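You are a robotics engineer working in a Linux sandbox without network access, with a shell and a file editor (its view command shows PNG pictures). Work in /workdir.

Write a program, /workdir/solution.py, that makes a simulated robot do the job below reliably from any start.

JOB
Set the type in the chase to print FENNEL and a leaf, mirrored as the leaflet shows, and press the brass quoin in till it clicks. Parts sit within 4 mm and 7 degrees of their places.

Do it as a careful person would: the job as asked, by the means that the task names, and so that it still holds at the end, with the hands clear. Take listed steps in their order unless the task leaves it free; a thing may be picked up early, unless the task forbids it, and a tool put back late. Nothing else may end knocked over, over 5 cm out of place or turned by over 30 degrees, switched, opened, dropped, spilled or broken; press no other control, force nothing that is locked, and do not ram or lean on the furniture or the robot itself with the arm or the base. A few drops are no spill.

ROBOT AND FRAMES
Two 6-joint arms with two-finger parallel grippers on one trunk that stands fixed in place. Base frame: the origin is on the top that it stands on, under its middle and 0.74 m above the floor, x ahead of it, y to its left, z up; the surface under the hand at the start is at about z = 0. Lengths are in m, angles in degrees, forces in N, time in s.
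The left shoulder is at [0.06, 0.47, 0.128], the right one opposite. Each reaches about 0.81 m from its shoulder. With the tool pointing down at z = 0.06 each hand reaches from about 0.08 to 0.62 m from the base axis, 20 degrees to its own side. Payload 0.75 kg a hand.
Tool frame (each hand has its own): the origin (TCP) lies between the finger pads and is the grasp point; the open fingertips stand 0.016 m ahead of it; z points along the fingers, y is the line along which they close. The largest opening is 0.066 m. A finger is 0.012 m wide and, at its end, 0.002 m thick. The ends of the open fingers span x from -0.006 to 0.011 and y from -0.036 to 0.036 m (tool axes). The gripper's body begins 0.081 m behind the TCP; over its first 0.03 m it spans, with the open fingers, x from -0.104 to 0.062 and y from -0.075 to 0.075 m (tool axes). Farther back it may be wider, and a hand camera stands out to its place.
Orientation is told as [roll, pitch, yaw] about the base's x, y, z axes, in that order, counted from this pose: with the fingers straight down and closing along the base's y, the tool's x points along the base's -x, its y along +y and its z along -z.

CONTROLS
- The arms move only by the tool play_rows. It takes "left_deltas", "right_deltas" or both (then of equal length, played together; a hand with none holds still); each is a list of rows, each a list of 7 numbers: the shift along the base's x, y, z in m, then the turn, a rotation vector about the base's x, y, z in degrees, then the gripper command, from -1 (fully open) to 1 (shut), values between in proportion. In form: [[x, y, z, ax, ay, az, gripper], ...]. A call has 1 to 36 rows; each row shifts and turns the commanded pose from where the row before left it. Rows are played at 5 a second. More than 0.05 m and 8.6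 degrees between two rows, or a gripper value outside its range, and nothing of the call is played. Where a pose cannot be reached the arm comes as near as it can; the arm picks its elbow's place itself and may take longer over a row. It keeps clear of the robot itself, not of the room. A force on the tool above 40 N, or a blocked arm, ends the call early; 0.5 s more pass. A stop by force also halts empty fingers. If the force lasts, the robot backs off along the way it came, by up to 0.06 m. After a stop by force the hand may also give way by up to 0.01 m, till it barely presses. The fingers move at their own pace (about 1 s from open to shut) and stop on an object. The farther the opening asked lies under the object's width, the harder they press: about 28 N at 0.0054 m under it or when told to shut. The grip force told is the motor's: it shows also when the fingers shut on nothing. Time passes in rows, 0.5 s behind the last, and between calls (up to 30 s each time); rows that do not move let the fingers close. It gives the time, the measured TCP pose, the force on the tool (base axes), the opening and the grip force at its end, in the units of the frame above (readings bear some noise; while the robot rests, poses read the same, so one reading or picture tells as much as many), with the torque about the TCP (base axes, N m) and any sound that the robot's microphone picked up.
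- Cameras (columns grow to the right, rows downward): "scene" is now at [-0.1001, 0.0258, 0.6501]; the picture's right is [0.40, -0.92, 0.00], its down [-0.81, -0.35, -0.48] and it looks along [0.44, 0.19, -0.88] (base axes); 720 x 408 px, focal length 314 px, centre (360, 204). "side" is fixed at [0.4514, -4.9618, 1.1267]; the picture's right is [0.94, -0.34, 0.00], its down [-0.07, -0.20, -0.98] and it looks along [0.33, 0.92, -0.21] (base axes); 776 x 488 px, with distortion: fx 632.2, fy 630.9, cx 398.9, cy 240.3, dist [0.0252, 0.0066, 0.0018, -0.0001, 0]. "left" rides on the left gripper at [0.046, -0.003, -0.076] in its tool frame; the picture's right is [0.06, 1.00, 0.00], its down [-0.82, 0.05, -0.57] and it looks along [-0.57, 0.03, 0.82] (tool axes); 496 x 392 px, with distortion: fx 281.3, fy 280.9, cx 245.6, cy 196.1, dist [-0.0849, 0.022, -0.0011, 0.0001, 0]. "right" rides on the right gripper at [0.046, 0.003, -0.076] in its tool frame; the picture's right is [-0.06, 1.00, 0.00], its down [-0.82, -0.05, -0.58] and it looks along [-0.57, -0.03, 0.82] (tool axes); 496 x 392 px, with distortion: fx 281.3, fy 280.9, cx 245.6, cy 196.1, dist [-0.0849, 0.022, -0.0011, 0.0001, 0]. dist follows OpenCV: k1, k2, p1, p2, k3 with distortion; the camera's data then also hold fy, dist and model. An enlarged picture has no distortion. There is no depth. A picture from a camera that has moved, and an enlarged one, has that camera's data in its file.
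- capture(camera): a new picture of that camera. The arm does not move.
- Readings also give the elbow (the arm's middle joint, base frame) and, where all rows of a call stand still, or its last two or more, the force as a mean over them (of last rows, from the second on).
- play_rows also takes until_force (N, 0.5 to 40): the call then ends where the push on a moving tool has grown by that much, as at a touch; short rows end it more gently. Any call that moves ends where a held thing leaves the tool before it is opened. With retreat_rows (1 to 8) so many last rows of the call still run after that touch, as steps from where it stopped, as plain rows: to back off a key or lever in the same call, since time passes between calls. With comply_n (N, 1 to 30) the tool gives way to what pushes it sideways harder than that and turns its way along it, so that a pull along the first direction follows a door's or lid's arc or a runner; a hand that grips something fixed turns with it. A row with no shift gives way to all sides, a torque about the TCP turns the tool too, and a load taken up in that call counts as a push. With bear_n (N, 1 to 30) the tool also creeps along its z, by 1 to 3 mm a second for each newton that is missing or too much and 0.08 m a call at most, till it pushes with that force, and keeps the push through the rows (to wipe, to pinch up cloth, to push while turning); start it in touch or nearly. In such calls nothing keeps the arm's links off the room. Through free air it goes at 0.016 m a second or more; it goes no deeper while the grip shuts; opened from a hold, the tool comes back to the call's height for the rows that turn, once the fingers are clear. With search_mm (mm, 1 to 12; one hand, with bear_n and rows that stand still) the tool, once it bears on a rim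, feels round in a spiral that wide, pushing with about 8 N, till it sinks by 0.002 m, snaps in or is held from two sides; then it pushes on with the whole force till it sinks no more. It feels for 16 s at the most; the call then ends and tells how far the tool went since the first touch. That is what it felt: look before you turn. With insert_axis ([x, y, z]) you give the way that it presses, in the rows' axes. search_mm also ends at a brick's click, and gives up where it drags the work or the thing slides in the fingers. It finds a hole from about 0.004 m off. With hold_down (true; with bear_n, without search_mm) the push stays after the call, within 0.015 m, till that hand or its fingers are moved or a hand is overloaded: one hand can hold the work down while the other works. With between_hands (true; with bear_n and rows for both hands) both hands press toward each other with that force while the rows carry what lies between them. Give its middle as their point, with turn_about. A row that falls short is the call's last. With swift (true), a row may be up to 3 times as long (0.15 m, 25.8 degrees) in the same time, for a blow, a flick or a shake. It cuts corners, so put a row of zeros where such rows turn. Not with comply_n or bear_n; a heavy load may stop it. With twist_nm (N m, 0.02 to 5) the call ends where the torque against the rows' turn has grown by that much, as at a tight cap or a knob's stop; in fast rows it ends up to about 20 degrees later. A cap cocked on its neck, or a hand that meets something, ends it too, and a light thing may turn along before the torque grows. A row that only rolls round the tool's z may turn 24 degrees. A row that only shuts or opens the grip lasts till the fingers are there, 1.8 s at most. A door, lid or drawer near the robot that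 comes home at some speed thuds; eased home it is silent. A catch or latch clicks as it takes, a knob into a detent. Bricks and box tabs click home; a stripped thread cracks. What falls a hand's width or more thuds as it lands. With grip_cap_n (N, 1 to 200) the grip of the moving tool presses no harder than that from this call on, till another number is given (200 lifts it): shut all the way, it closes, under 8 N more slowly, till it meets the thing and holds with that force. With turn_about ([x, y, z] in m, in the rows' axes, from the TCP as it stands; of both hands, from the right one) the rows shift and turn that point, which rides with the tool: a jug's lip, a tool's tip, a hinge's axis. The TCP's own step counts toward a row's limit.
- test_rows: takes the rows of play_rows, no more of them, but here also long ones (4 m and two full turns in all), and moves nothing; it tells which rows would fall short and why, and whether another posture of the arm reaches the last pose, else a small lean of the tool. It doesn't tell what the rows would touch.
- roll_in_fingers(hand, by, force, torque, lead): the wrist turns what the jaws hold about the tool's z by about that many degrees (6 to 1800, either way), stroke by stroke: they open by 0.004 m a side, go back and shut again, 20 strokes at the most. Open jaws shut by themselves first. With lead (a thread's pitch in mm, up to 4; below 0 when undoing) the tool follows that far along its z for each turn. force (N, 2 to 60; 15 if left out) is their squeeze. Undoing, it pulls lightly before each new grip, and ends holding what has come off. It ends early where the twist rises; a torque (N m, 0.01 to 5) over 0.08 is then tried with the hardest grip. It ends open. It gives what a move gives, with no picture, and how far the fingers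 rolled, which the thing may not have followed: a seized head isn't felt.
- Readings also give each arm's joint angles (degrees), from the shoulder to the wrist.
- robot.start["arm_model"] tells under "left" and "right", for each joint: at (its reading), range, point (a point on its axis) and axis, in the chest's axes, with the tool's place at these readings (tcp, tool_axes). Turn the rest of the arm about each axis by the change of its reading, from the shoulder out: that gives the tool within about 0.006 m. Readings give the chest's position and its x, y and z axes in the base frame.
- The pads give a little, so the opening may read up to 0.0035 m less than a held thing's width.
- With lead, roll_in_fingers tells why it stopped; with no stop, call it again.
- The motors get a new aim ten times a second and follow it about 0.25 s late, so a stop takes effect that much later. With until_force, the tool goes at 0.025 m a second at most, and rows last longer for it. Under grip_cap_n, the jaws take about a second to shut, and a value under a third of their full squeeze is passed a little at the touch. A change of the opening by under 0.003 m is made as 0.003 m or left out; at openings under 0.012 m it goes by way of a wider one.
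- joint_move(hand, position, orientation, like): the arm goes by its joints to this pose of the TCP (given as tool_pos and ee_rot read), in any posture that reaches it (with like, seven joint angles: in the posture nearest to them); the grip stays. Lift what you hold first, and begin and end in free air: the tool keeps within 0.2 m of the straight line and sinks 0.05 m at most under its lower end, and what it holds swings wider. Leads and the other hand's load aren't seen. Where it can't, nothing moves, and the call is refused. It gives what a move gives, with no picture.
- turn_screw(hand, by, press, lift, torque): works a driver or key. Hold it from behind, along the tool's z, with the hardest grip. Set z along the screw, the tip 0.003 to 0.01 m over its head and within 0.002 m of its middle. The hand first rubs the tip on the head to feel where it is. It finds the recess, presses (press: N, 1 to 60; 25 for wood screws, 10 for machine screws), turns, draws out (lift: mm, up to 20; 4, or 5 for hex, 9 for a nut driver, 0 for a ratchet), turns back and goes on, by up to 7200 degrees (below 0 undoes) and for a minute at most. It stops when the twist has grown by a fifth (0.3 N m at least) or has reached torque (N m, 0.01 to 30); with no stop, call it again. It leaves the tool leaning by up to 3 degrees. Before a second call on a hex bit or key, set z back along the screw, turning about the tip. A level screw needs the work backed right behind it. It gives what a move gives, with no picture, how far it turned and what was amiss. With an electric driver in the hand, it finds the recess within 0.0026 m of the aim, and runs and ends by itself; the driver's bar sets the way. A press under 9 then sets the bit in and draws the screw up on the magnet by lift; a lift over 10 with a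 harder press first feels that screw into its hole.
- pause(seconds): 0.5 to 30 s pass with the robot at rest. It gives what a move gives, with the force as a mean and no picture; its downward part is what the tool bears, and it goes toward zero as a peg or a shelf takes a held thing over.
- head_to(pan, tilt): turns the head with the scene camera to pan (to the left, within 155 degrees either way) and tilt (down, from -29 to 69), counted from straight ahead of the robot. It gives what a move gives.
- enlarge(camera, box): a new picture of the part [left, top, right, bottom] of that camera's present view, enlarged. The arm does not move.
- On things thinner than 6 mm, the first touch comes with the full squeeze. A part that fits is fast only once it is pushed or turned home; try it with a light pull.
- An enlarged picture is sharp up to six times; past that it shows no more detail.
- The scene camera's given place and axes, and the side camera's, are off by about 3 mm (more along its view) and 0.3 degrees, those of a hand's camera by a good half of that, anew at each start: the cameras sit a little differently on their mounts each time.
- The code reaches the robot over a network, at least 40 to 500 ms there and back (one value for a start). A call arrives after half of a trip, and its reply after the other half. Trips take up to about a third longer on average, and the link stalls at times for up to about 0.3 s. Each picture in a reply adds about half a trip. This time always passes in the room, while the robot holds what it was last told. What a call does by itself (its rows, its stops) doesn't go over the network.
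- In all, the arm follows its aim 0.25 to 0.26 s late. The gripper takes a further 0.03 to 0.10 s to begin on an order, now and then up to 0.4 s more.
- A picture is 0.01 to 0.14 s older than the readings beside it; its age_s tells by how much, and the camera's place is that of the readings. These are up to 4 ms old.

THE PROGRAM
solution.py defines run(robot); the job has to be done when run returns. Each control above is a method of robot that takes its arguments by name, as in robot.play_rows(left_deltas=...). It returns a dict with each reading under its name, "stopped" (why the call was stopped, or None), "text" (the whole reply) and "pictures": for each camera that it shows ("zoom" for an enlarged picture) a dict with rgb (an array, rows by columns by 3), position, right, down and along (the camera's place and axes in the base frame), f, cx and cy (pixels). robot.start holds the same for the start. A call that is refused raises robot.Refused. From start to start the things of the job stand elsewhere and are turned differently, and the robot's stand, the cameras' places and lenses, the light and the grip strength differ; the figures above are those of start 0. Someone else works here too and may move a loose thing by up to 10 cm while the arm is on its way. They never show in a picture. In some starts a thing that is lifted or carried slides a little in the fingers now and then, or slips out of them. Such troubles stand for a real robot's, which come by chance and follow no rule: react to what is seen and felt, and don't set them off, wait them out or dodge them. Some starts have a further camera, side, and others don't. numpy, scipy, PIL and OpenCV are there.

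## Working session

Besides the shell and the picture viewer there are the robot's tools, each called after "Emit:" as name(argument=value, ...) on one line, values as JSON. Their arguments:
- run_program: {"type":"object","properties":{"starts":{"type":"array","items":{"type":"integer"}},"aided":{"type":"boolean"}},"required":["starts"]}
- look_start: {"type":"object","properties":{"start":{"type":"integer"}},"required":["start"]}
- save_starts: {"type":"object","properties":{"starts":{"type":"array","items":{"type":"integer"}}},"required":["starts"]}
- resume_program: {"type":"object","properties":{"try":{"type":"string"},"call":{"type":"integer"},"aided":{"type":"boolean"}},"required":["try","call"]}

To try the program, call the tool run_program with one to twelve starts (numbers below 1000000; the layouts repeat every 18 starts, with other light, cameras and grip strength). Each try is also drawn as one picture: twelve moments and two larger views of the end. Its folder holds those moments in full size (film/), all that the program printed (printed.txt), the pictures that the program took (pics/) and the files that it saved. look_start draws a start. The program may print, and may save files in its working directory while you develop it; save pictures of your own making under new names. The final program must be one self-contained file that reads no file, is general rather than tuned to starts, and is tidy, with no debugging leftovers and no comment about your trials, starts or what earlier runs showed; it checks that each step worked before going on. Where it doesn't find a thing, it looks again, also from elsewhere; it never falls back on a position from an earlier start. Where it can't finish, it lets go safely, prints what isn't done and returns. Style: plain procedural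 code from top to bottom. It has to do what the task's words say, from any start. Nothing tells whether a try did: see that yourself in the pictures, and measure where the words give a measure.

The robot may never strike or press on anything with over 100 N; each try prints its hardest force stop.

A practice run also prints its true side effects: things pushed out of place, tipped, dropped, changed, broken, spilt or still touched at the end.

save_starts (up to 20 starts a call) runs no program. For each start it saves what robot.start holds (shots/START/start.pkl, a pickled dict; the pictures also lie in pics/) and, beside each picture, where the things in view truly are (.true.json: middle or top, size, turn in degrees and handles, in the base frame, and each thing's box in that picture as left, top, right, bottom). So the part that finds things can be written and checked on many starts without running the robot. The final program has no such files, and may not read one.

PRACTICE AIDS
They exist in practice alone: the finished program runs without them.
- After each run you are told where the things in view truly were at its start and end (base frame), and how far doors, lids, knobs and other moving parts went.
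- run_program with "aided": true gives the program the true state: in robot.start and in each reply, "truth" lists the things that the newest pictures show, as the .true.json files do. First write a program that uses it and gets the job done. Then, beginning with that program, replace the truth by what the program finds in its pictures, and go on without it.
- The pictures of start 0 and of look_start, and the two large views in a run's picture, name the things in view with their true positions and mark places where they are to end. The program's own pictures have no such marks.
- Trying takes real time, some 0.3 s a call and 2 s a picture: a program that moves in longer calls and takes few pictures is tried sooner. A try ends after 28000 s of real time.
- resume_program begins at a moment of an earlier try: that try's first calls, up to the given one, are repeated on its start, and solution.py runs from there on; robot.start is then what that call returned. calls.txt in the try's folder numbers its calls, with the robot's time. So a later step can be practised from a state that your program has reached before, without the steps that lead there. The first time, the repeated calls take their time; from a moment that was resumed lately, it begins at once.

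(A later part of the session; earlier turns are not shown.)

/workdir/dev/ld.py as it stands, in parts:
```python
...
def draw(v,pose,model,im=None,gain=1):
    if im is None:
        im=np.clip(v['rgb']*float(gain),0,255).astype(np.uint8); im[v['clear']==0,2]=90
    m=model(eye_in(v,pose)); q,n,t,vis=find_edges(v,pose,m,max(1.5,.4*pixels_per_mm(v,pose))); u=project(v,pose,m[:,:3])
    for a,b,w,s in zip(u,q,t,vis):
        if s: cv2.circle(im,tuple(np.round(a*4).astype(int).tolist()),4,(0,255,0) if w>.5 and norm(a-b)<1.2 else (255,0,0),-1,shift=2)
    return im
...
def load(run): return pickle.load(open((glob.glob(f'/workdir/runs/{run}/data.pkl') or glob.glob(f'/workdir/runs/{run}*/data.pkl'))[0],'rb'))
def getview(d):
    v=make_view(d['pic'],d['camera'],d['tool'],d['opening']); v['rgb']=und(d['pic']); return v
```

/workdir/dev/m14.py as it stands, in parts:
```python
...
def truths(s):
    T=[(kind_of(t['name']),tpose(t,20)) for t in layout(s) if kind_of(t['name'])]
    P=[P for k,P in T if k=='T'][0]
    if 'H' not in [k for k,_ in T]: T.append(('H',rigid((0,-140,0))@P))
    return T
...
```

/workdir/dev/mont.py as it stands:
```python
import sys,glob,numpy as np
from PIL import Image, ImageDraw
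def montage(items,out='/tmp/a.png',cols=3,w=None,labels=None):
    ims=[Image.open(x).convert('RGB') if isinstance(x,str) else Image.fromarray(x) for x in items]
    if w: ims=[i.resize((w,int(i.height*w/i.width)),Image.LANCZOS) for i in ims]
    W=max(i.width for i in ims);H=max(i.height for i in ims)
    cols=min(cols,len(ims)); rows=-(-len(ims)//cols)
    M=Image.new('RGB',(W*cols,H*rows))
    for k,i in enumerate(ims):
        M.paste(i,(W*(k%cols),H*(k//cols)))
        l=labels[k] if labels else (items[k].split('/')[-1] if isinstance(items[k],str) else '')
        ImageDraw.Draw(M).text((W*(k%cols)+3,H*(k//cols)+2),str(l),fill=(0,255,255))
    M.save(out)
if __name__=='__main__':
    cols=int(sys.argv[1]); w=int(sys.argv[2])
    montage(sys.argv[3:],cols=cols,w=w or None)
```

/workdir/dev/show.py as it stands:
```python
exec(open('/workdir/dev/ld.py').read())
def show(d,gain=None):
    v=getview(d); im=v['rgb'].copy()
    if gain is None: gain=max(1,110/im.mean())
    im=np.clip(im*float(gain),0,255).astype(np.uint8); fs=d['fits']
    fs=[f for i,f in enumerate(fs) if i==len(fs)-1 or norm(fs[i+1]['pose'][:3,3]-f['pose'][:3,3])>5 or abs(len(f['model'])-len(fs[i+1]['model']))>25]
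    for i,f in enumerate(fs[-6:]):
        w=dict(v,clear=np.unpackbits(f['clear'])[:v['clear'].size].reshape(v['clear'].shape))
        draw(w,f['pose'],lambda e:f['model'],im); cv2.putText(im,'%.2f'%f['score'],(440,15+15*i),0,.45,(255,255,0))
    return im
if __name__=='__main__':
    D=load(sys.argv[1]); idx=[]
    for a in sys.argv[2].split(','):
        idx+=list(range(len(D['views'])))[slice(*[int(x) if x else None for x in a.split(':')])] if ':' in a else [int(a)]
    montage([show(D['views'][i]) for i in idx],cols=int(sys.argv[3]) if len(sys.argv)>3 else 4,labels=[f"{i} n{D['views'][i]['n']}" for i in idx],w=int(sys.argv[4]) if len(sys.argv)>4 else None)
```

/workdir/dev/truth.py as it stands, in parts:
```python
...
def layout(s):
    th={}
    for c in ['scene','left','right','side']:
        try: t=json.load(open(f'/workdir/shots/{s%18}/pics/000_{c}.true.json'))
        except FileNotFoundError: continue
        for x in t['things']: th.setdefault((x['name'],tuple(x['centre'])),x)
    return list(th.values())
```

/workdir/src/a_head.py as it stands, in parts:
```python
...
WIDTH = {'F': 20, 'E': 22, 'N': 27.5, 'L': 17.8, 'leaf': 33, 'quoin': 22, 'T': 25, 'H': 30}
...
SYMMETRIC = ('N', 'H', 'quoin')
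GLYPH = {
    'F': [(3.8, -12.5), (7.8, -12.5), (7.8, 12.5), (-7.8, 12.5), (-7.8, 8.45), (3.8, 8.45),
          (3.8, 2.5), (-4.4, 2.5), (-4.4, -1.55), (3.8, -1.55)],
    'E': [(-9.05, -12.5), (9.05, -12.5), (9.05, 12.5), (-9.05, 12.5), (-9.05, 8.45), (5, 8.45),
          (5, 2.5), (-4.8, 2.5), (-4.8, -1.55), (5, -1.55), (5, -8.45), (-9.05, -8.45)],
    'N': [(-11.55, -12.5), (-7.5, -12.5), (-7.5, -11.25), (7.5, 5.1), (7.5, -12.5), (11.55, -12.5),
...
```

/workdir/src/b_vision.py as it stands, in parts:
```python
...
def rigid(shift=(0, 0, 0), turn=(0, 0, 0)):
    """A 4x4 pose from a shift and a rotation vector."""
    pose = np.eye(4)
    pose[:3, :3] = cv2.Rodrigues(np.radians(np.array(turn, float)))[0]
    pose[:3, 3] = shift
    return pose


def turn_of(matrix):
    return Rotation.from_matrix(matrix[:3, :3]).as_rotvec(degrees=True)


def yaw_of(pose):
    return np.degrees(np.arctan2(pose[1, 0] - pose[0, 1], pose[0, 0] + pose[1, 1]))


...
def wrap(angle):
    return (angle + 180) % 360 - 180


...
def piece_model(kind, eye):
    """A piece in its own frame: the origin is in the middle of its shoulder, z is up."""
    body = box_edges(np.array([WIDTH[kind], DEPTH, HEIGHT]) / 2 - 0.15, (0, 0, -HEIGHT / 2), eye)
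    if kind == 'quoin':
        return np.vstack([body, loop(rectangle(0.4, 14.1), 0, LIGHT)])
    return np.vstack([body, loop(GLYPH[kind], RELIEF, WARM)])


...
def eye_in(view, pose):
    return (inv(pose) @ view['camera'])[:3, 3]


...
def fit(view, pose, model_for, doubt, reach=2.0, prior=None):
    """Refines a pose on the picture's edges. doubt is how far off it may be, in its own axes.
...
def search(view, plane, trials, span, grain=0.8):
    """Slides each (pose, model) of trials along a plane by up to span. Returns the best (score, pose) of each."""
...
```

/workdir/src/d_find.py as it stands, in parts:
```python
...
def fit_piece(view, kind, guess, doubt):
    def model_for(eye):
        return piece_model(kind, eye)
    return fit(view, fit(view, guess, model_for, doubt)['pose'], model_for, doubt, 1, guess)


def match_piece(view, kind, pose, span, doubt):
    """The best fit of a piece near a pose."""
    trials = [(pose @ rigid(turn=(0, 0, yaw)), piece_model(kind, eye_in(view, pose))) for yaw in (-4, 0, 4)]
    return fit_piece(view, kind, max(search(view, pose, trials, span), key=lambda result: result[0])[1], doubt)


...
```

View /tmp/a.png

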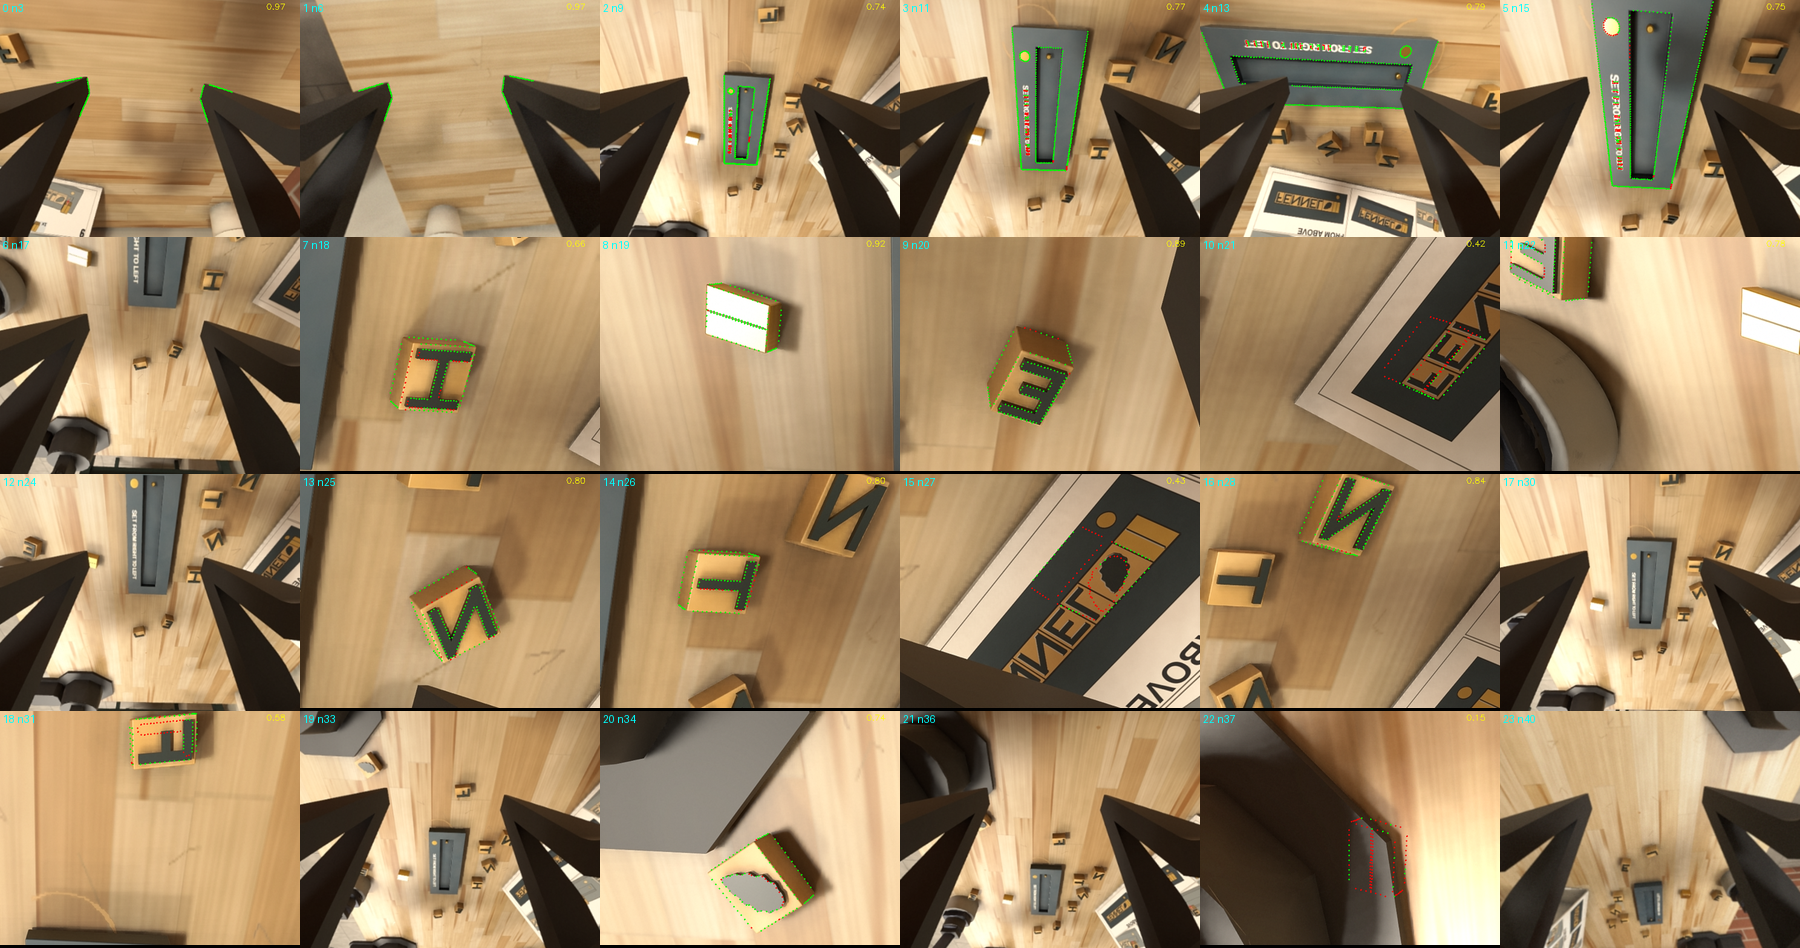

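```bash
cd /workdir && cat > dev/m16.py <<'E'
exec(open('/workdir/dev/ld.py').read())
D=load('015_start11'); d=D['views'][18]; v=getview(d); f=d['ident']; spot=f['spot']; span=26
halves = [(kind, half) for kind in WIDTH for half in ((0,) if kind in SYMMETRIC else (0, 180))]
poses = [(kind, rigid(spot, (0, 0, half + yaw))) for kind, half in halves for yaw in range(0, 180, 10)]
results = search(v, rigid(spot), [(pose, piece_model(kind, eye_in(v, pose))) for kind, pose in poses], span, 1)
ims=[]
for index,(kind,h) in enumerate(halves):
    s,g=max(results[18*index:18*index+18],key=lambda r:r[0]); fo=fit_piece(v,kind,g,(5,5,6,3,3,8))
    print(kind,h,'%.2f'%s,g[:3,3].round(),round(yaw_of(g)),'%.2f'%fo['score'],fo['seen'],fo['pose'][:3,3].round(),turn_of(fo['pose']).round())
    if kind in 'FE': ims.append(draw(v,fo['pose'],lambda e:piece_model(kind,e)))
montage(ims,cols=4)
E
python3 dev/m16.py; cat dev/m14.py; cat dev/truth.py | head -30
```

```text
F 0 0.37 [302. 318.  20.] 100 0.46 127 [301. 319.  23.] [-3. -2. 97.]
F 180 0.66 [301. 319.  20.] -90 0.47 127 [302. 319.  15.] [ -0.  -0. -83.]
E 0 0.34 [302. 318.  20.] 100 0.39 140 [303. 319.  22.] [-0.  1. 97.]
E 180 0.49 [302. 320.  20.] -90 0.56 124 [302. 321.  22.] [ -0.   0. -83.]
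N 0 0.36 [294. 313.  20.] 0 0.26 169 [295. 314.  17.] [-0.  0.  6.]
L 0 0.50 [302. 319.  20.] 100 0.58 113 [302. 320.  22.] [ 0.  0. 97.]
L 180 0.60 [301. 319.  20.] -80 0.54 113 [301. 320.  24.] [  2.  -2. -82.]
leaf 0 0.32 [303. 311.  20.] 100 0.16 122 [303. 311.  15.] [-1.  1. 97.]
leaf 180 0.34 [303. 312.  20.] -80 0.39 122 [302. 313.  23.] [  2.  -2. -82.]
quoin 0 0.30 [301. 317.  20.] 90 0.21 95 [302. 317.  17.] [-1.  0. 91.]
T 0 0.35 [302. 314.  20.] 100 0.24 129 [303. 314.  17.] [ 1. -1. 99.]
T 180 0.45 [302. 315.  20.] -80 0.32 129 [302. 317.  16.] [ -1.   0. -82.]
H 0 0.37 [302. 313.  20.] 10 0.30 170 [301. 314.  25.] [0. 0. 8.]
exec(open('/workdir/dev/show.py').read().split("if __name__")[0])
from truth import layout
def kind_of(n): return n.split()[1].upper() if n.startswith('letter') else {'leaf ornament block':'leaf','brass quoin':'quoin'}.get(n)
def truths(s):
    T=[(kind_of(t['name']),tpose(t,20)) for t in layout(s) if kind_of(t['name'])]
    P=[P for k,P in T if k=='T'][0]
    if 'H' not in [k for k,_ in T]: T.append(('H',rigid((0,-140,0))@P))
    return T
if __name__=='__main__':
  ims=[];lab=[];cases=[]
  for s in (8,13,15,2,10,21):
    D=load(f'014_start{s}'); T=truths(s); sc=[]
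    for i,d in enumerate(D['views']):
        if 'ident' not in d: continue
        f=d['ident']; dist=[norm(f['spot'][:2]-P[:2,3]) for k,P in T]; j=int(np.argmin(dist))
        if dist[j]<34:
            sc.append((T[j][0],round(f['score'],2)))
            if f['score']<.7 or f['kind']!=T[j][0]: ims.append(show(d)); lab.append(f"s{s} v{i} {T[j][0]} as {f['kind']}")
    print(s,[(k,float(x)) for k,x in sc])
  print(len(ims)); montage(ims[:30],cols=6,w=320,labels=lab)
import json,numpy as np
def layout(s):
    th={}
    for c in ['scene','left','right','side']:
        try: t=json.load(open(f'/workdir/shots/{s%18}/pics/000_{c}.true.json'))
        except FileNotFoundError: continue
        for x in t['things']: th.setdefault((x['name'],tuple(x['centre'])),x)
    return list(th.values())
```

View /tmp/a.png

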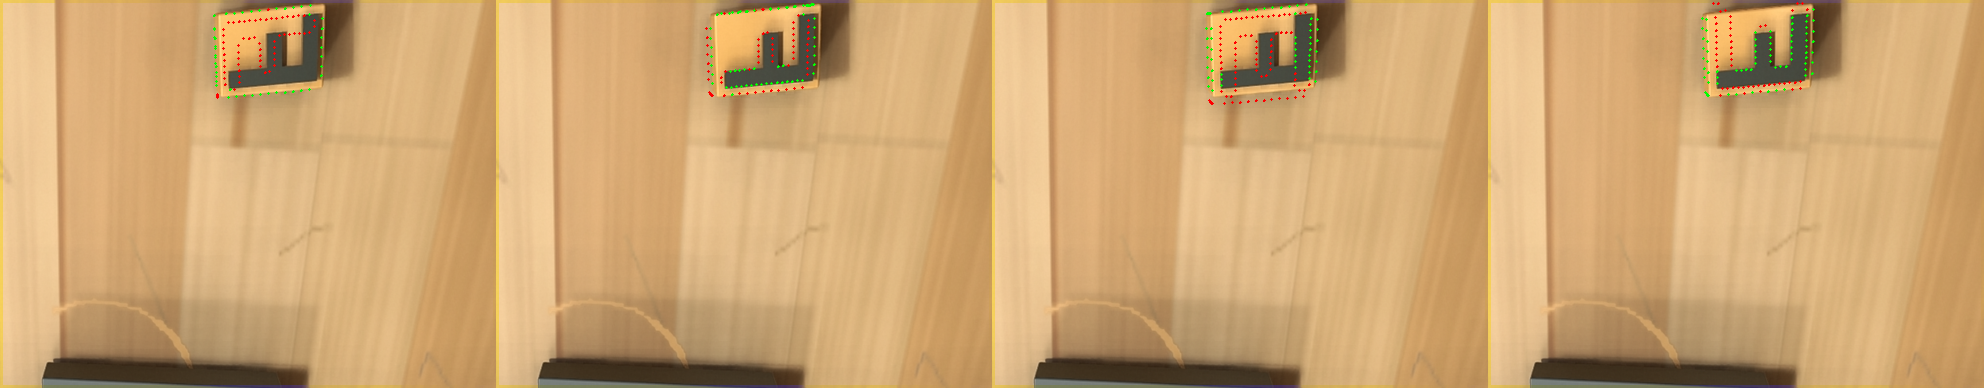

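```bash
cd /workdir && ls runs; du -sh runs; cat > dev/m17.py <<'E'
exec(open('/workdir/dev/m14.py').read().rsplit("if __name__",1)[0])
import re,os
cases=[]
for run in sorted(glob.glob('/workdir/runs/01[345]_start*')):
    name=os.path.basename(run); s=int(name.split('start')[1])
    if not os.path.exists(run+'/data.pkl'): continue
    D=load(name); T=truths(s); txt=open(run+'/printed.txt').read()
    m=re.search(r'\[(\d+)\] survey',txt); end=int(m.group(1)) if m else 10**9
    k=0
    for i,d in enumerate(D['views']):
        if 'ident' not in d or d['n']>end+ (150 if s==11 else 0): continue
        f=d['ident']; dist=[norm(f['spot'][:2]-P[:2,3]) for _,P in T]; j=int(np.argmin(dist))
        d=dict(d,fits=[])
        if dist[j]<34: cases.append((name,i,d,T[j])); k+=1
        elif dist[j]>50 and f['score']>.33: cases.append((name,i,d,None))
    print(name,k)
pickle.dump(cases,open('/tmp/cases.pkl','wb')); print(len(cases),sum(c[3] is None for c in cases))
E
python3 dev/m17.py
```

```text
002_start9
003_start9
004_start0
005_start0
006_start0
007_start0
008_start10
008_start13
008_start14
008_start15
008_start2
008_start3
008_start4
008_start8
009_start1
010_start0
011_start0
012_start0
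013_start11
013_start6
013_start7
014_start10
014_start13
014_start15
014_start2
014_start21
014_start8
015_start0
015_start11
015_start7
3.3G	runs
013_start11 0
013_start6 0
013_start7 0
014_start10 18
014_start13 16
014_start15 12
014_start2 13
014_start21 10
014_start8 10
015_start0 10
015_start11 13
015_start7 10
192 80
```

```bash
cd /workdir && cat > dev/m18.py <<'E'
exec(open('/workdir/dev/m14.py').read().rsplit("if __name__",1)[0])
cases=pickle.load(open('/tmp/cases.pkl','rb'))
def ident(view, spot, span, fitter):
    halves = [(kind, half) for kind in WIDTH for half in ((0,) if kind in SYMMETRIC else (0, 180))]
    poses = [(kind, rigid(spot, (0, 0, half + yaw))) for kind, half in halves for yaw in range(0, 180, 10)]
    results = search(view, rigid(spot), [(pose, piece_model(kind, eye_in(view, pose))) for kind, pose in poses], span, 1)
    out={k:[] for k in fitter}
    for index, (kind, _) in enumerate(halves):
        s,guess = max(results[18 * index:18 * index + 18], key=lambda result: result[0])
        for k,fn in fitter.items(): out[k].append(dict(fn(view,kind,guess), kind=kind, votes=s))
    return out
DB=(5,5,6,3,3,8)
def fine(view,kind,pose):
    trials = [(pose @ rigid(turn=(0, 0, yaw)), piece_model(kind, eye_in(view, pose))) for yaw in (-7,-3.5, 0, 3.5,7)]
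    return max(search(view, pose, trials, 3,.6), key=lambda result: result[0])[1]
def narrow(view,kind,guess,r=1.2):
    mf=lambda eye: piece_model(kind,eye)
    return fit(view, fit(view, guess, mf, DB, r)['pose'], mf, DB, 1, guess)
F=dict(old=lambda v,k,g: fit_piece(v,k,g,DB), fine=lambda v,k,g: fit_piece(v,k,fine(v,k,g),DB), fn=lambda v,k,g: narrow(v,k,fine(v,k,g)))
part=int(sys.argv[1]); res=[]
for c in cases[part::2]:
    d=c[2]; res.append((c[0],c[1],c[3],ident(getview(d),d['ident']['spot'],26,F)))
pickle.dump(res,open(f'/tmp/res{part}.pkl','wb'))
E
cat > dev/m19.py <<'E'
exec(open('/workdir/dev/ld.py').read())
res=pickle.load(open('/tmp/res0.pkl','rb'))+pickle.load(open('/tmp/res1.pkl','rb'))
for k in res[0][3]:
    good=[];bad=[];fp=[];margin=[]
    for name,i,T,out in res:
        fs=sorted(out[k],key=lambda f:-(f['score']-.5)*f['seen']); g=fs[0]
        if T is None:
            if g['share']>=.6: fp.append(round(float(g['score']),2))
            continue
        e=wrap(yaw_of(g['pose'])-yaw_of(T[1])); e=wrap(2*e)/2 if g['kind'] in SYMMETRIC else e
        if g['kind']==T[0] and abs(e)<10: good.append(g['score']); margin.append(g['score']-max(f['score'] for f in fs[1:] if f['kind']!=g['kind']))
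        else: bad.append((name,i,T[0],g['kind'],round(float(g['score']),2),round(float(g['share']),2)))
    print(k,'good',len(good),'mean %.3f'%np.mean(good),np.sort(good)[:12],'\n margins',np.sort(margin)[:10],'\n bad',bad,'\n fp',sorted(fp)[::-1][:10])
E
(OMP_NUM_THREADS=1 python3 dev/m18.py 0 & OMP_NUM_THREADS=1 python3 dev/m18.py 1; wait); python3 dev/m19.py
```

```text
old good 103 mean 0.782 [0.44 0.57 0.59 0.6  0.62 0.65 0.66 0.66 0.66 0.67 0.67 0.67] 
 margins [0.02 0.03 0.04 0.05 0.06 0.06 0.07 0.07 0.08 0.08] 
 bad [('014_start2', 148, 'quoin', 'quoin', 0.37, 0.38), ('015_start0', 30, 'E', 'quoin', 0.54, 1.0), ('015_start11', 18, 'F', 'L', 0.58, 1.0), ('014_start10', 137, 'quoin', 'leaf', 0.1, 0.66), ('014_start10', 143, 'leaf', 'T', 0.29, 0.26), ('014_start13', 47, 'quoin', 'quoin', 0.24, 0.84), ('014_start15', 13, 'leaf', 'quoin', 0.34, 0.76), ('014_start2', 14, 'L', 'quoin', 0.26, 1.0), ('014_start2', 57, 'quoin', 'T', 0.48, 0.36)] 
 fp [0.49, 0.47, 0.46, 0.45, 0.44, 0.44, 0.44, 0.44, 0.44, 0.44]
fine good 103 mean 0.786 [0.58 0.59 0.6  0.62 0.62 0.65 0.66 0.66 0.67 0.67 0.67 0.67] 
 margins [0.02 0.04 0.04 0.04 0.04 0.05 0.06 0.06 0.07 0.08] 
 bad [('014_start2', 148, 'quoin', 'quoin', 0.59, 0.34), ('015_start0', 30, 'E', 'quoin', 0.54, 1.0), ('014_start10', 137, 'quoin', 'leaf', 0.16, 0.65), ('014_start10', 143, 'leaf', 'leaf', 0.32, 0.26), ('014_start13', 47, 'quoin', 'quoin', 0.24, 0.84), ('014_start15', 13, 'leaf', 'leaf', 0.39, 0.61), ('014_start2', 14, 'L', 'quoin', 0.25, 1.0), ('014_start2', 57, 'quoin', 'T', 0.66, 0.29), ('015_start11', 26, 'L', 'L', 0.45, 1.0)] 
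 fp [0.5, 0.49, 0.49, 0.48, 0.47, 0.46, 0.46, 0.46, 0.45, 0.45]
fn good 103 mean 0.782 [0.52 0.57 0.58 0.6  0.61 0.61 0.62 0.64 0.65 0.66 0.67 0.67] 
 margins [0.   0.01 0.02 0.04 0.04 0.05 0.05 0.06 0.06 0.07] 
 bad [('014_start2', 148, 'quoin', 'quoin', 0.57, 0.35), ('015_start0', 30, 'E', 'quoin', 0.62, 1.0), ('014_start10', 137, 'quoin', 'leaf', 0.15, 0.65), ('014_start10', 143, 'leaf', 'F', 0.34, 0.24), ('014_start13', 47, 'quoin', 'quoin', 0.24, 0.84), ('014_start15', 13, 'leaf', 'leaf', 0.39, 0.61), ('014_start2', 14, 'L', 'quoin', 0.25, 1.0), ('014_start2', 57, 'quoin', 'T', 0.67, 0.29), ('015_start11', 26, 'L', 'L', 0.45, 1.0)] 
 fp [0.53, 0.53, 0.5, 0.5, 0.48, 0.47, 0.46, 0.46, 0.46, 0.45]
```

```bash
cd /workdir && cat > dev/m20.py <<'E'
exec(open('/workdir/dev/ld.py').read())
res=pickle.load(open('/tmp/res0.pkl','rb'))+pickle.load(open('/tmp/res1.pkl','rb'))
cases={(c[0],c[1]):c for c in pickle.load(open('/tmp/cases.pkl','rb'))}
ims=[];lab=[]
for name,i,T,out in res:
    if T is None: continue
    fs=sorted(out['fine'],key=lambda f:-(f['score']-.5)*f['seen']); g=fs[0]
    e=wrap(yaw_of(g['pose'])-yaw_of(T[1])); e=wrap(2*e)/2 if g['kind'] in SYMMETRIC else e
    ok=g['kind']==T[0] and abs(e)<10
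    second=[f for f in fs[1:] if f['kind']!=g['kind']][0]
    if not ok or g['score']<.66 or g['score']-second['score']<.07:
        v=getview(cases[name,i][2]); gain=max(1,110/v['rgb'].mean())
        ims.append(draw(v,g['pose'],lambda e:piece_model(g['kind'],e),gain=gain)); lab.append(f"{name[-2:]} v{i} {T[0]}>{g['kind']} {g['score']:.2f} {second['kind']} {second['score']:.2f}")
print(len(ims)); montage(ims[:24],cols=6,w=330,labels=lab)
E
python3 dev/m20.py
```

```text
22
```

View /tmp/a.png

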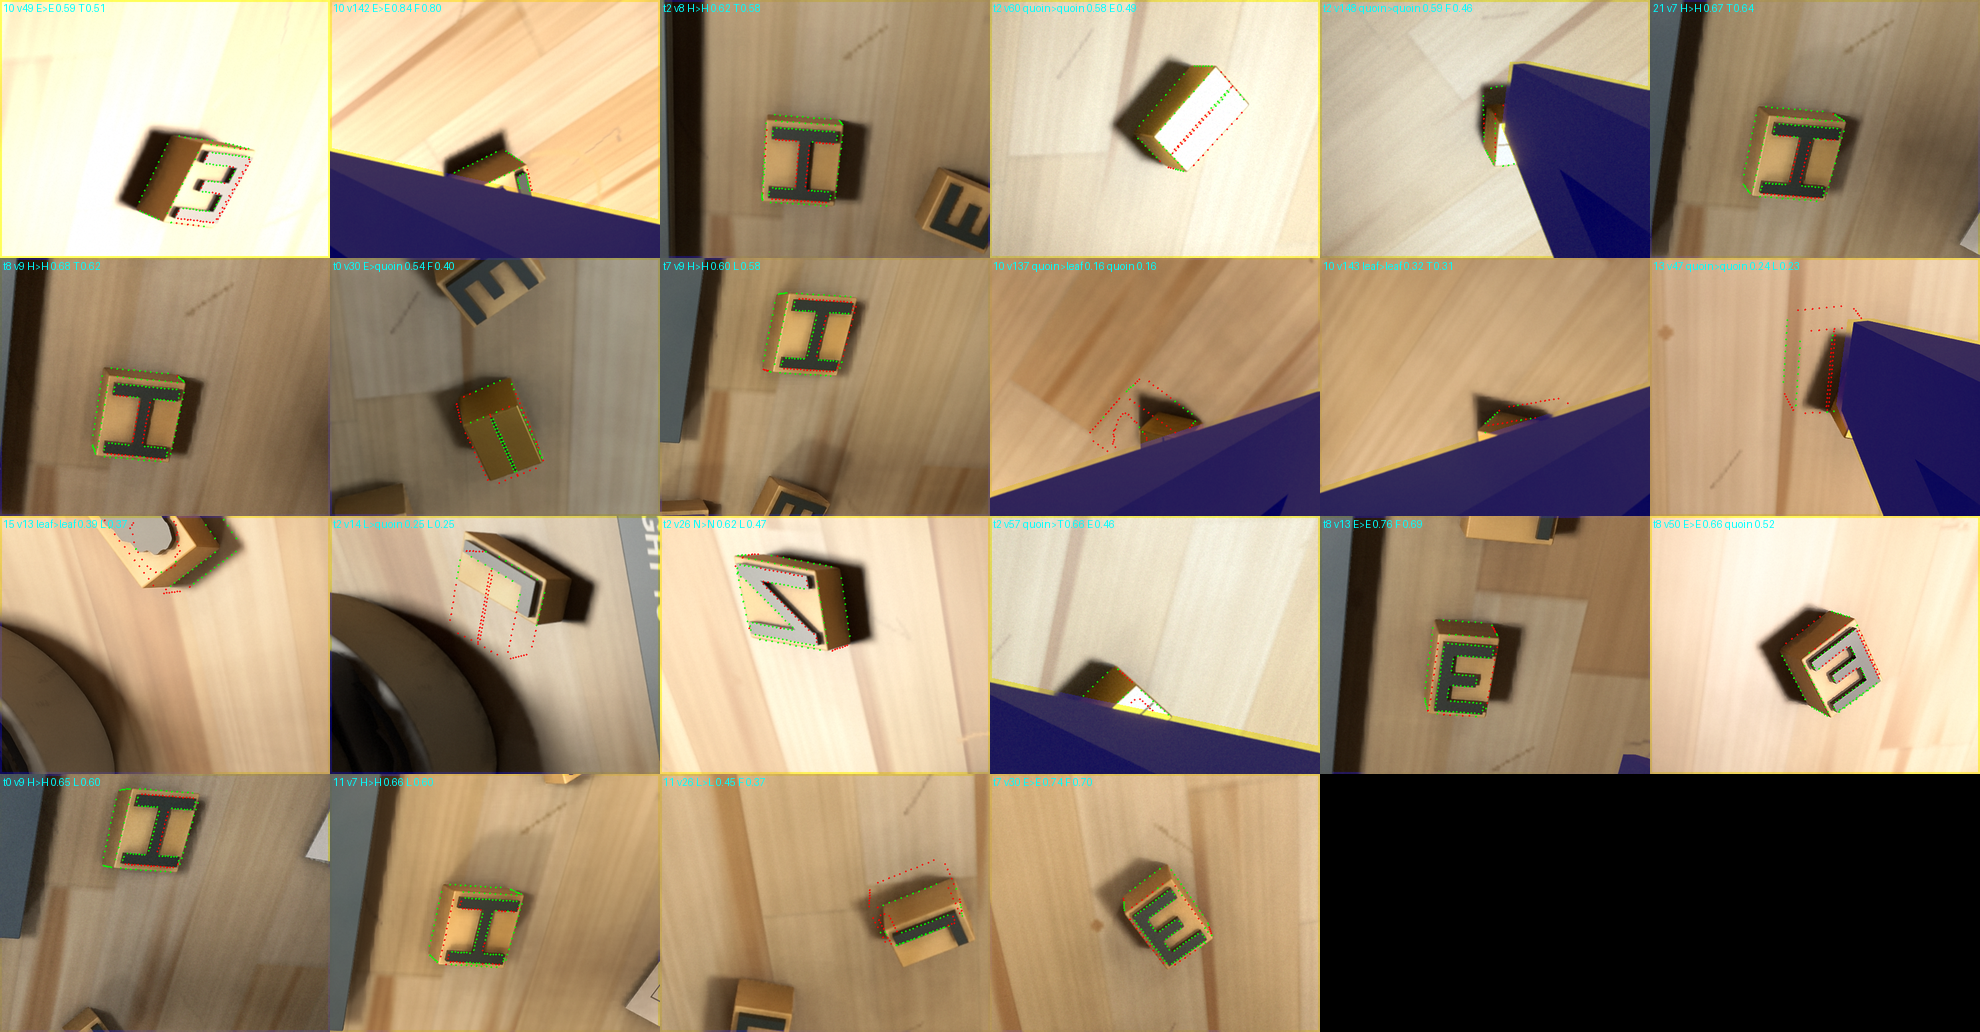

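```bash
cd /workdir && cat > dev/m21.py <<'E'
exec(open('/workdir/dev/m14.py').read().rsplit("if __name__",1)[0])
cases=[c for c in pickle.load(open('/tmp/cases.pkl','rb')) if c[3] and c[3][0]=='H']
V=[(getview(c[2]),c[2]['ident']) for c in cases if c[2]['ident']['kind']=='H']
def H(lo,hi,o=12.9,i=8.8): return [(-o,-12.5),(-i,-12.5),(-i,lo),(i,lo),(i,-12.5),(o,-12.5),(o,12.5),(i,12.5),(i,hi),(-i,hi),(-i,12.5),(-o,12.5)]
for lo,hi,o,i,w in [(-2,2,12.9,8.8,30),(-1.55,2.5,12.9,8.8,30),(-1.55,2.5,12.5,8.45,29),(-1.55,2.5,12,7.95,28),(-1.55,2.5,11.55,7.5,27.5),(-1.55,2.5,11,7,26.5),(-2,2,11.55,7.5,27.5)]:
    GLYPH['H']=H(lo,hi,o,i); WIDTH['H']=w; sc=[]
    for v,f in V:
        g=rigid((*f['pose'][:2,3],20),(0,0,-90)); r=match_piece(v,'H',g,4,(5,5,6,3,3,8)); sc.append((r['score'],r['pose'][2,3]))
    print(lo,hi,o,i,w,np.round(sc,2).T)
E
python3 dev/m21.py
```

```text
-2 2 12.9 8.8 30 [[ 0.68  0.79  0.8   0.62  0.67  0.68  0.65  0.66  0.59]
 [17.65 16.62 17.34 21.09 20.26 19.52 21.65 18.66 19.93]]
-1.55 2.5 12.9 8.8 30 [[ 0.8   0.82  0.84  0.75  0.75  0.8   0.72  0.73  0.66]
 [17.79 18.82 17.91 21.32 20.35 19.65 21.4  18.42 19.33]]
-1.55 2.5 12.5 8.45 29 [[ 0.7   0.79  0.78  0.69  0.65  0.7   0.58  0.71  0.59]
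 [17.   20.98 21.36 24.04 24.15 23.4  21.6  23.25 20.86]]
-1.55 2.5 12 7.95 28 [[ 0.62  0.7   0.71  0.67  0.59  0.61  0.6   0.66  0.58]
 [17.73 21.88 21.07 23.68 20.74 20.89 20.29 22.11 19.81]]
-1.55 2.5 11.55 7.5 27.5 [[ 0.63  0.59  0.47  0.6   0.59  0.61  0.51  0.62  0.49]
 [20.66 21.93 21.72 21.91 20.23 20.28 20.24 21.53 20.41]]
-1.55 2.5 11 7 26.5 [[ 0.48  0.55  0.62  0.46  0.42  0.47  0.4   0.45  0.39]
 [16.62 23.2  20.81 19.26 19.75 20.36 19.89 16.75 20.24]]
-2 2 11.55 7.5 27.5 [[ 0.5   0.48  0.53  0.48  0.51  0.52  0.47  0.55  0.45]
 [17.66 21.48 26.65 23.02 20.2  29.53 24.34 21.44 25.05]]
```

```bash
cd /workdir && grep -v ' ident \|^\.\.\.' runs/015_start7/printed.txt | tail -32 | cut -c1-170; grep -v ' ident \|^\.\.\.' runs/015_start0/printed.txt | tail -22 | cut -c1-170
```

```text
  [309] plan_grip L left q0 lean 0 at [323. -11.  96.]
  [320] look_in_hand left v128 0.86 [-5.7  0.1 -5.7  0.5  0.6  0. ]
  [320] pick L 
  [323] look_in_hand left v129 0.72 [-5.9  0.1 -5.5  1.3  0.1  0.5]
  [323] sight_chase 0.79 [-0.2 -1.2  0.3 -0.1  0.8  0.1]
  [329] push [-35.2   0.4  11.9   0.1  -0.2   0. ] F [-2.6, -2.9, 21.6]
  [330] push [-29.6   0.7  11.9   0.4   0.8   0. ] F [-11.6, 19.1, 6.6]
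  [334] sight_chase 0.81 [-0.4 -1.7  0.1 -0.2  0.5  0.1]
  [334] check_seat L v130 0.87 [-32.    0.1  11.4  -1.5  -0.1  -0.2] want -30.2
  [335] plan_grip leaf left q0 lean 0 at [122. 153.  -9.]
  [344] look_in_hand left v133 0.88 [-2.3  0.3 -6.1 -0.2  0.1  0.1]
  [344] pick leaf 
  [347] look_in_hand left v134 0.83 [-2.1  0.3 -8.7 -0.6  0.8 -0.4]
  [347] sight_chase 0.64 [-0.2  4.3 -0.  -0.1  0.7  0.1]
  [352] push [-59.1   0.8  11.    0.1  -0.6  -0.4] F [1.0, -4.2, 19.8]
  [353] push [-51.4  -0.5  10.9   0.4   0.1  -0.4] F [-7.3, 12.0, 4.5]
  [357] sight_chase 0.77 [ 0.1 -1.5  0.1 -0.2  0.5  0. ]
  [357] check_seat leaf v135 0.83 [-57.3  -0.4  11.   -0.5  -0.1  -0.2] want -55.6
  [358] plan_grip quoin left q2 lean 0 at [151.  87. 101.]
  [366] look_in_hand left v138 0.96 [-1.7  0.4 -8.3 -0.6  0.5 -0.8]
  [366] pick quoin 
  [369] look_in_hand left v139 0.91 [-2.1  0.3 -7.7 -0.1  0.1 -0.4]
  [369] sight_chase 0.66 [ 0.9 -2.3  0.3 -0.1  0.1  0.1]
  [373] push [-86.8   0.   10.9   0.6  -1.   -0.2] F [0.2, 0.2, 16.9]
  [374] push [-86.6  -0.   10.9   0.9  -0.4  -0.2] F [-7.1, 8.8, 11.1]
  [375] push [-86.    0.2  10.8   0.6  -0.8  -0.2] F [-4.6, 5.4, 19.0]
   !! 376 None snap
  [376] push [-86.5  -0.2   9.7   0.6  -0.9   0.1] F [-6.8, 7.0, 31.2]
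  [380] sight_chase 0.83 [ 0.7 -2.4  0.6 -0.4  0.1  0.1]
  [380] check_seat quoin v140 0.76 [-87.8  -0.3  13.6   0.9   1.7   0.5] want -86.5
The line is set and the quoin has clicked.
calls 381 views 141 cpu 45 clock [598.6]
  [488] push [-85.5   0.7  13.2   0.6  -1.    0.5] F [-1.0, 4.1, 30.4]
  [489] push [-85.4   0.5  13.2   1.   -0.7   0.1] F [-8.8, 10.9, 31.0]
  [490] push [-85.2   0.7  13.2   0.8  -1.    0.6] F [-14.7, 13.1, 28.7]
   !! 491 stopped in row 6 (left hand): the force on the tool passed its limit at 46 N (the readings are from after the stop); the commanded pose is now the measured one 
  [491] push [-85.    0.7  13.2   0.7  -1.1   0.9] F [1.7, -0.7, 2.6]
Trouble: the quoin did not click.
  [495] look_in_hand left v116 0.90 [-2.1  0.3 -5.   0.   9.9  0.6]
  [501] put_down left [275. 334.  17.   0.   0.  44.]
  [502] plan_grip quoin left q0 lean 0 at [275. 334.  44.]
  [511] look_in_hand left v120 0.94 [-4.2  0.3 -8.2 -0.5  0.5 -0. ]
  [511] pick quoin 
  [513] look_in_hand left v121 0.89 [-4.2  0.4 -8.1 -0.2  0.6  0.2]
  [513] sight_chase 0.74 [ 0.9 -0.1  0.7  0.1  0.2 -0.1]
  [520] push [-86.1   0.5  10.6   0.6  -0.7   0. ] F [-5.3, 5.7, 12.3]
  [521] push [-85.8   0.6  10.5   0.6  -0.7   0. ] F [-6.2, 7.4, 13.5]
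  [522] push [-85.5   0.7  10.3   0.6  -0.6   0.1] F [-6.2, 8.7, 17.7]
   !! 523 None snap
  [523] push [-86.1   0.2   9.6   0.8  -0.5  -0.1] F [-6.3, 7.4, 27.5]
  [527] sight_chase 0.81 [ 0.9 -0.1  0.6 -0.1  0.1 -0.2]
  [527] check_seat quoin v122 0.68 [-87.4  -0.2  12.4   0.1   2.2  -0.1] want -86.5
The line is set and the quoin has clicked.
calls 528 views 123 cpu 36 clock [860.6]
```

```bash
cd /workdir && ls runs/015_start7 runs/015_start7/film | head -40; ls runs/015_start7/pics | tail -5; python3 - <<'E'
import sys; sys.path.insert(0,'dev')
from truth import layout
for t in layout(7): print({k:v for k,v in t.items() if k!='box'})
E
```

```text
runs/015_start7:
calls.txt
data.pkl
film
film.png
pics
printed.txt
solution.py

runs/015_start7/film:
00_0s.png
01_24s.png
02_55s.png
03_86s.png
04_108s.png
05_142s.png
06_189s.png
07_241s.png
08_304s.png
09_376s.png
10_493s.png
11_599s.png
411_zoom.png
414_zoom.json
414_zoom.png
426_zoom.json
426_zoom.png
{'name': 'leaf ornament block', 'centre': [0.121, 0.153, 0.012], 'size': [0.033, 0.03, 0.023], 'yaw': -9.0, 'tilt': 0, 'foot_top_z': [0.0, 0.023]}
{'name': 'letter l block', 'centre': [0.323, -0.01, 0.012], 'size': [0.018, 0.03, 0.023], 'yaw': 95.0, 'tilt': 0, 'foot_top_z': [0.0, 0.023]}
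{'name': 'letter e block', 'centre': [0.251, -0.21, 0.012], 'size': [0.022, 0.03, 0.023], 'yaw': 28.0, 'tilt': 0, 'foot_top_z': [0.0, 0.023]}
{'name': 'letter n block', 'centre': [0.272, 0.374, 0.012], 'size': [0.028, 0.03, 0.023], 'yaw': -12.0, 'tilt': 0, 'foot_top_z': [0.0, 0.023]}
{'name': 'letter n block', 'centre': [0.437, 0.494, 0.012], 'size': [0.028, 0.03, 0.023], 'yaw': 90.0, 'tilt': 0, 'foot_top_z': [0.0, 0.023]}
{'name': 'letter e block', 'centre': [0.382, 0.0, 0.012], 'size': [0.022, 0.03, 0.023], 'yaw': 75.0, 'tilt': 0, 'foot_top_z': [0.0, 0.023]}
{'name': 'letter f block', 'centre': [0.093, 0.207, 0.012], 'size': [0.02, 0.03, 0.023], 'yaw': -138.0, 'tilt': 0, 'foot_top_z': [0.0, 0.023]}
{'name': 'brass quoin', 'centre': [0.152, 0.092, 0.01], 'size': [0.022, 0.03, 0.02], 'yaw': 100.0, 'tilt': 0, 'foot_top_z': [0.0, 0.02]}
{'name': 'yard calathea', 'centre': [0.673, -0.455, 0.095], 'size': [0.115, 0.137, 0.191], 'yaw': -111.0, 'tilt': 0, 'foot_top_z': [0.0, 0.191]}
{'name': 'letter t block', 'centre': [0.37, 0.22, 0.012], 'size': [0.025, 0.03, 0.023], 'yaw': -90.0, 'tilt': 0, 'foot_top_z': [0.0, 0.023]}
{'name': 'type chase', 'centre': [0.275, 0.15, 0.011], 'size': [0.236, 0.084, 0.021], 'yaw': -90.0, 'tilt': 0, 'foot_top_z': [0.0, 0.021]}
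{'name': 'leaflet', 'centre': [0.572, 0.181, 0.133], 'size': [0.42, 0.193, 0.265], 'yaw': -74.0, 'tilt': 0, 'foot_top_z': [0.0, 0.265]}
```

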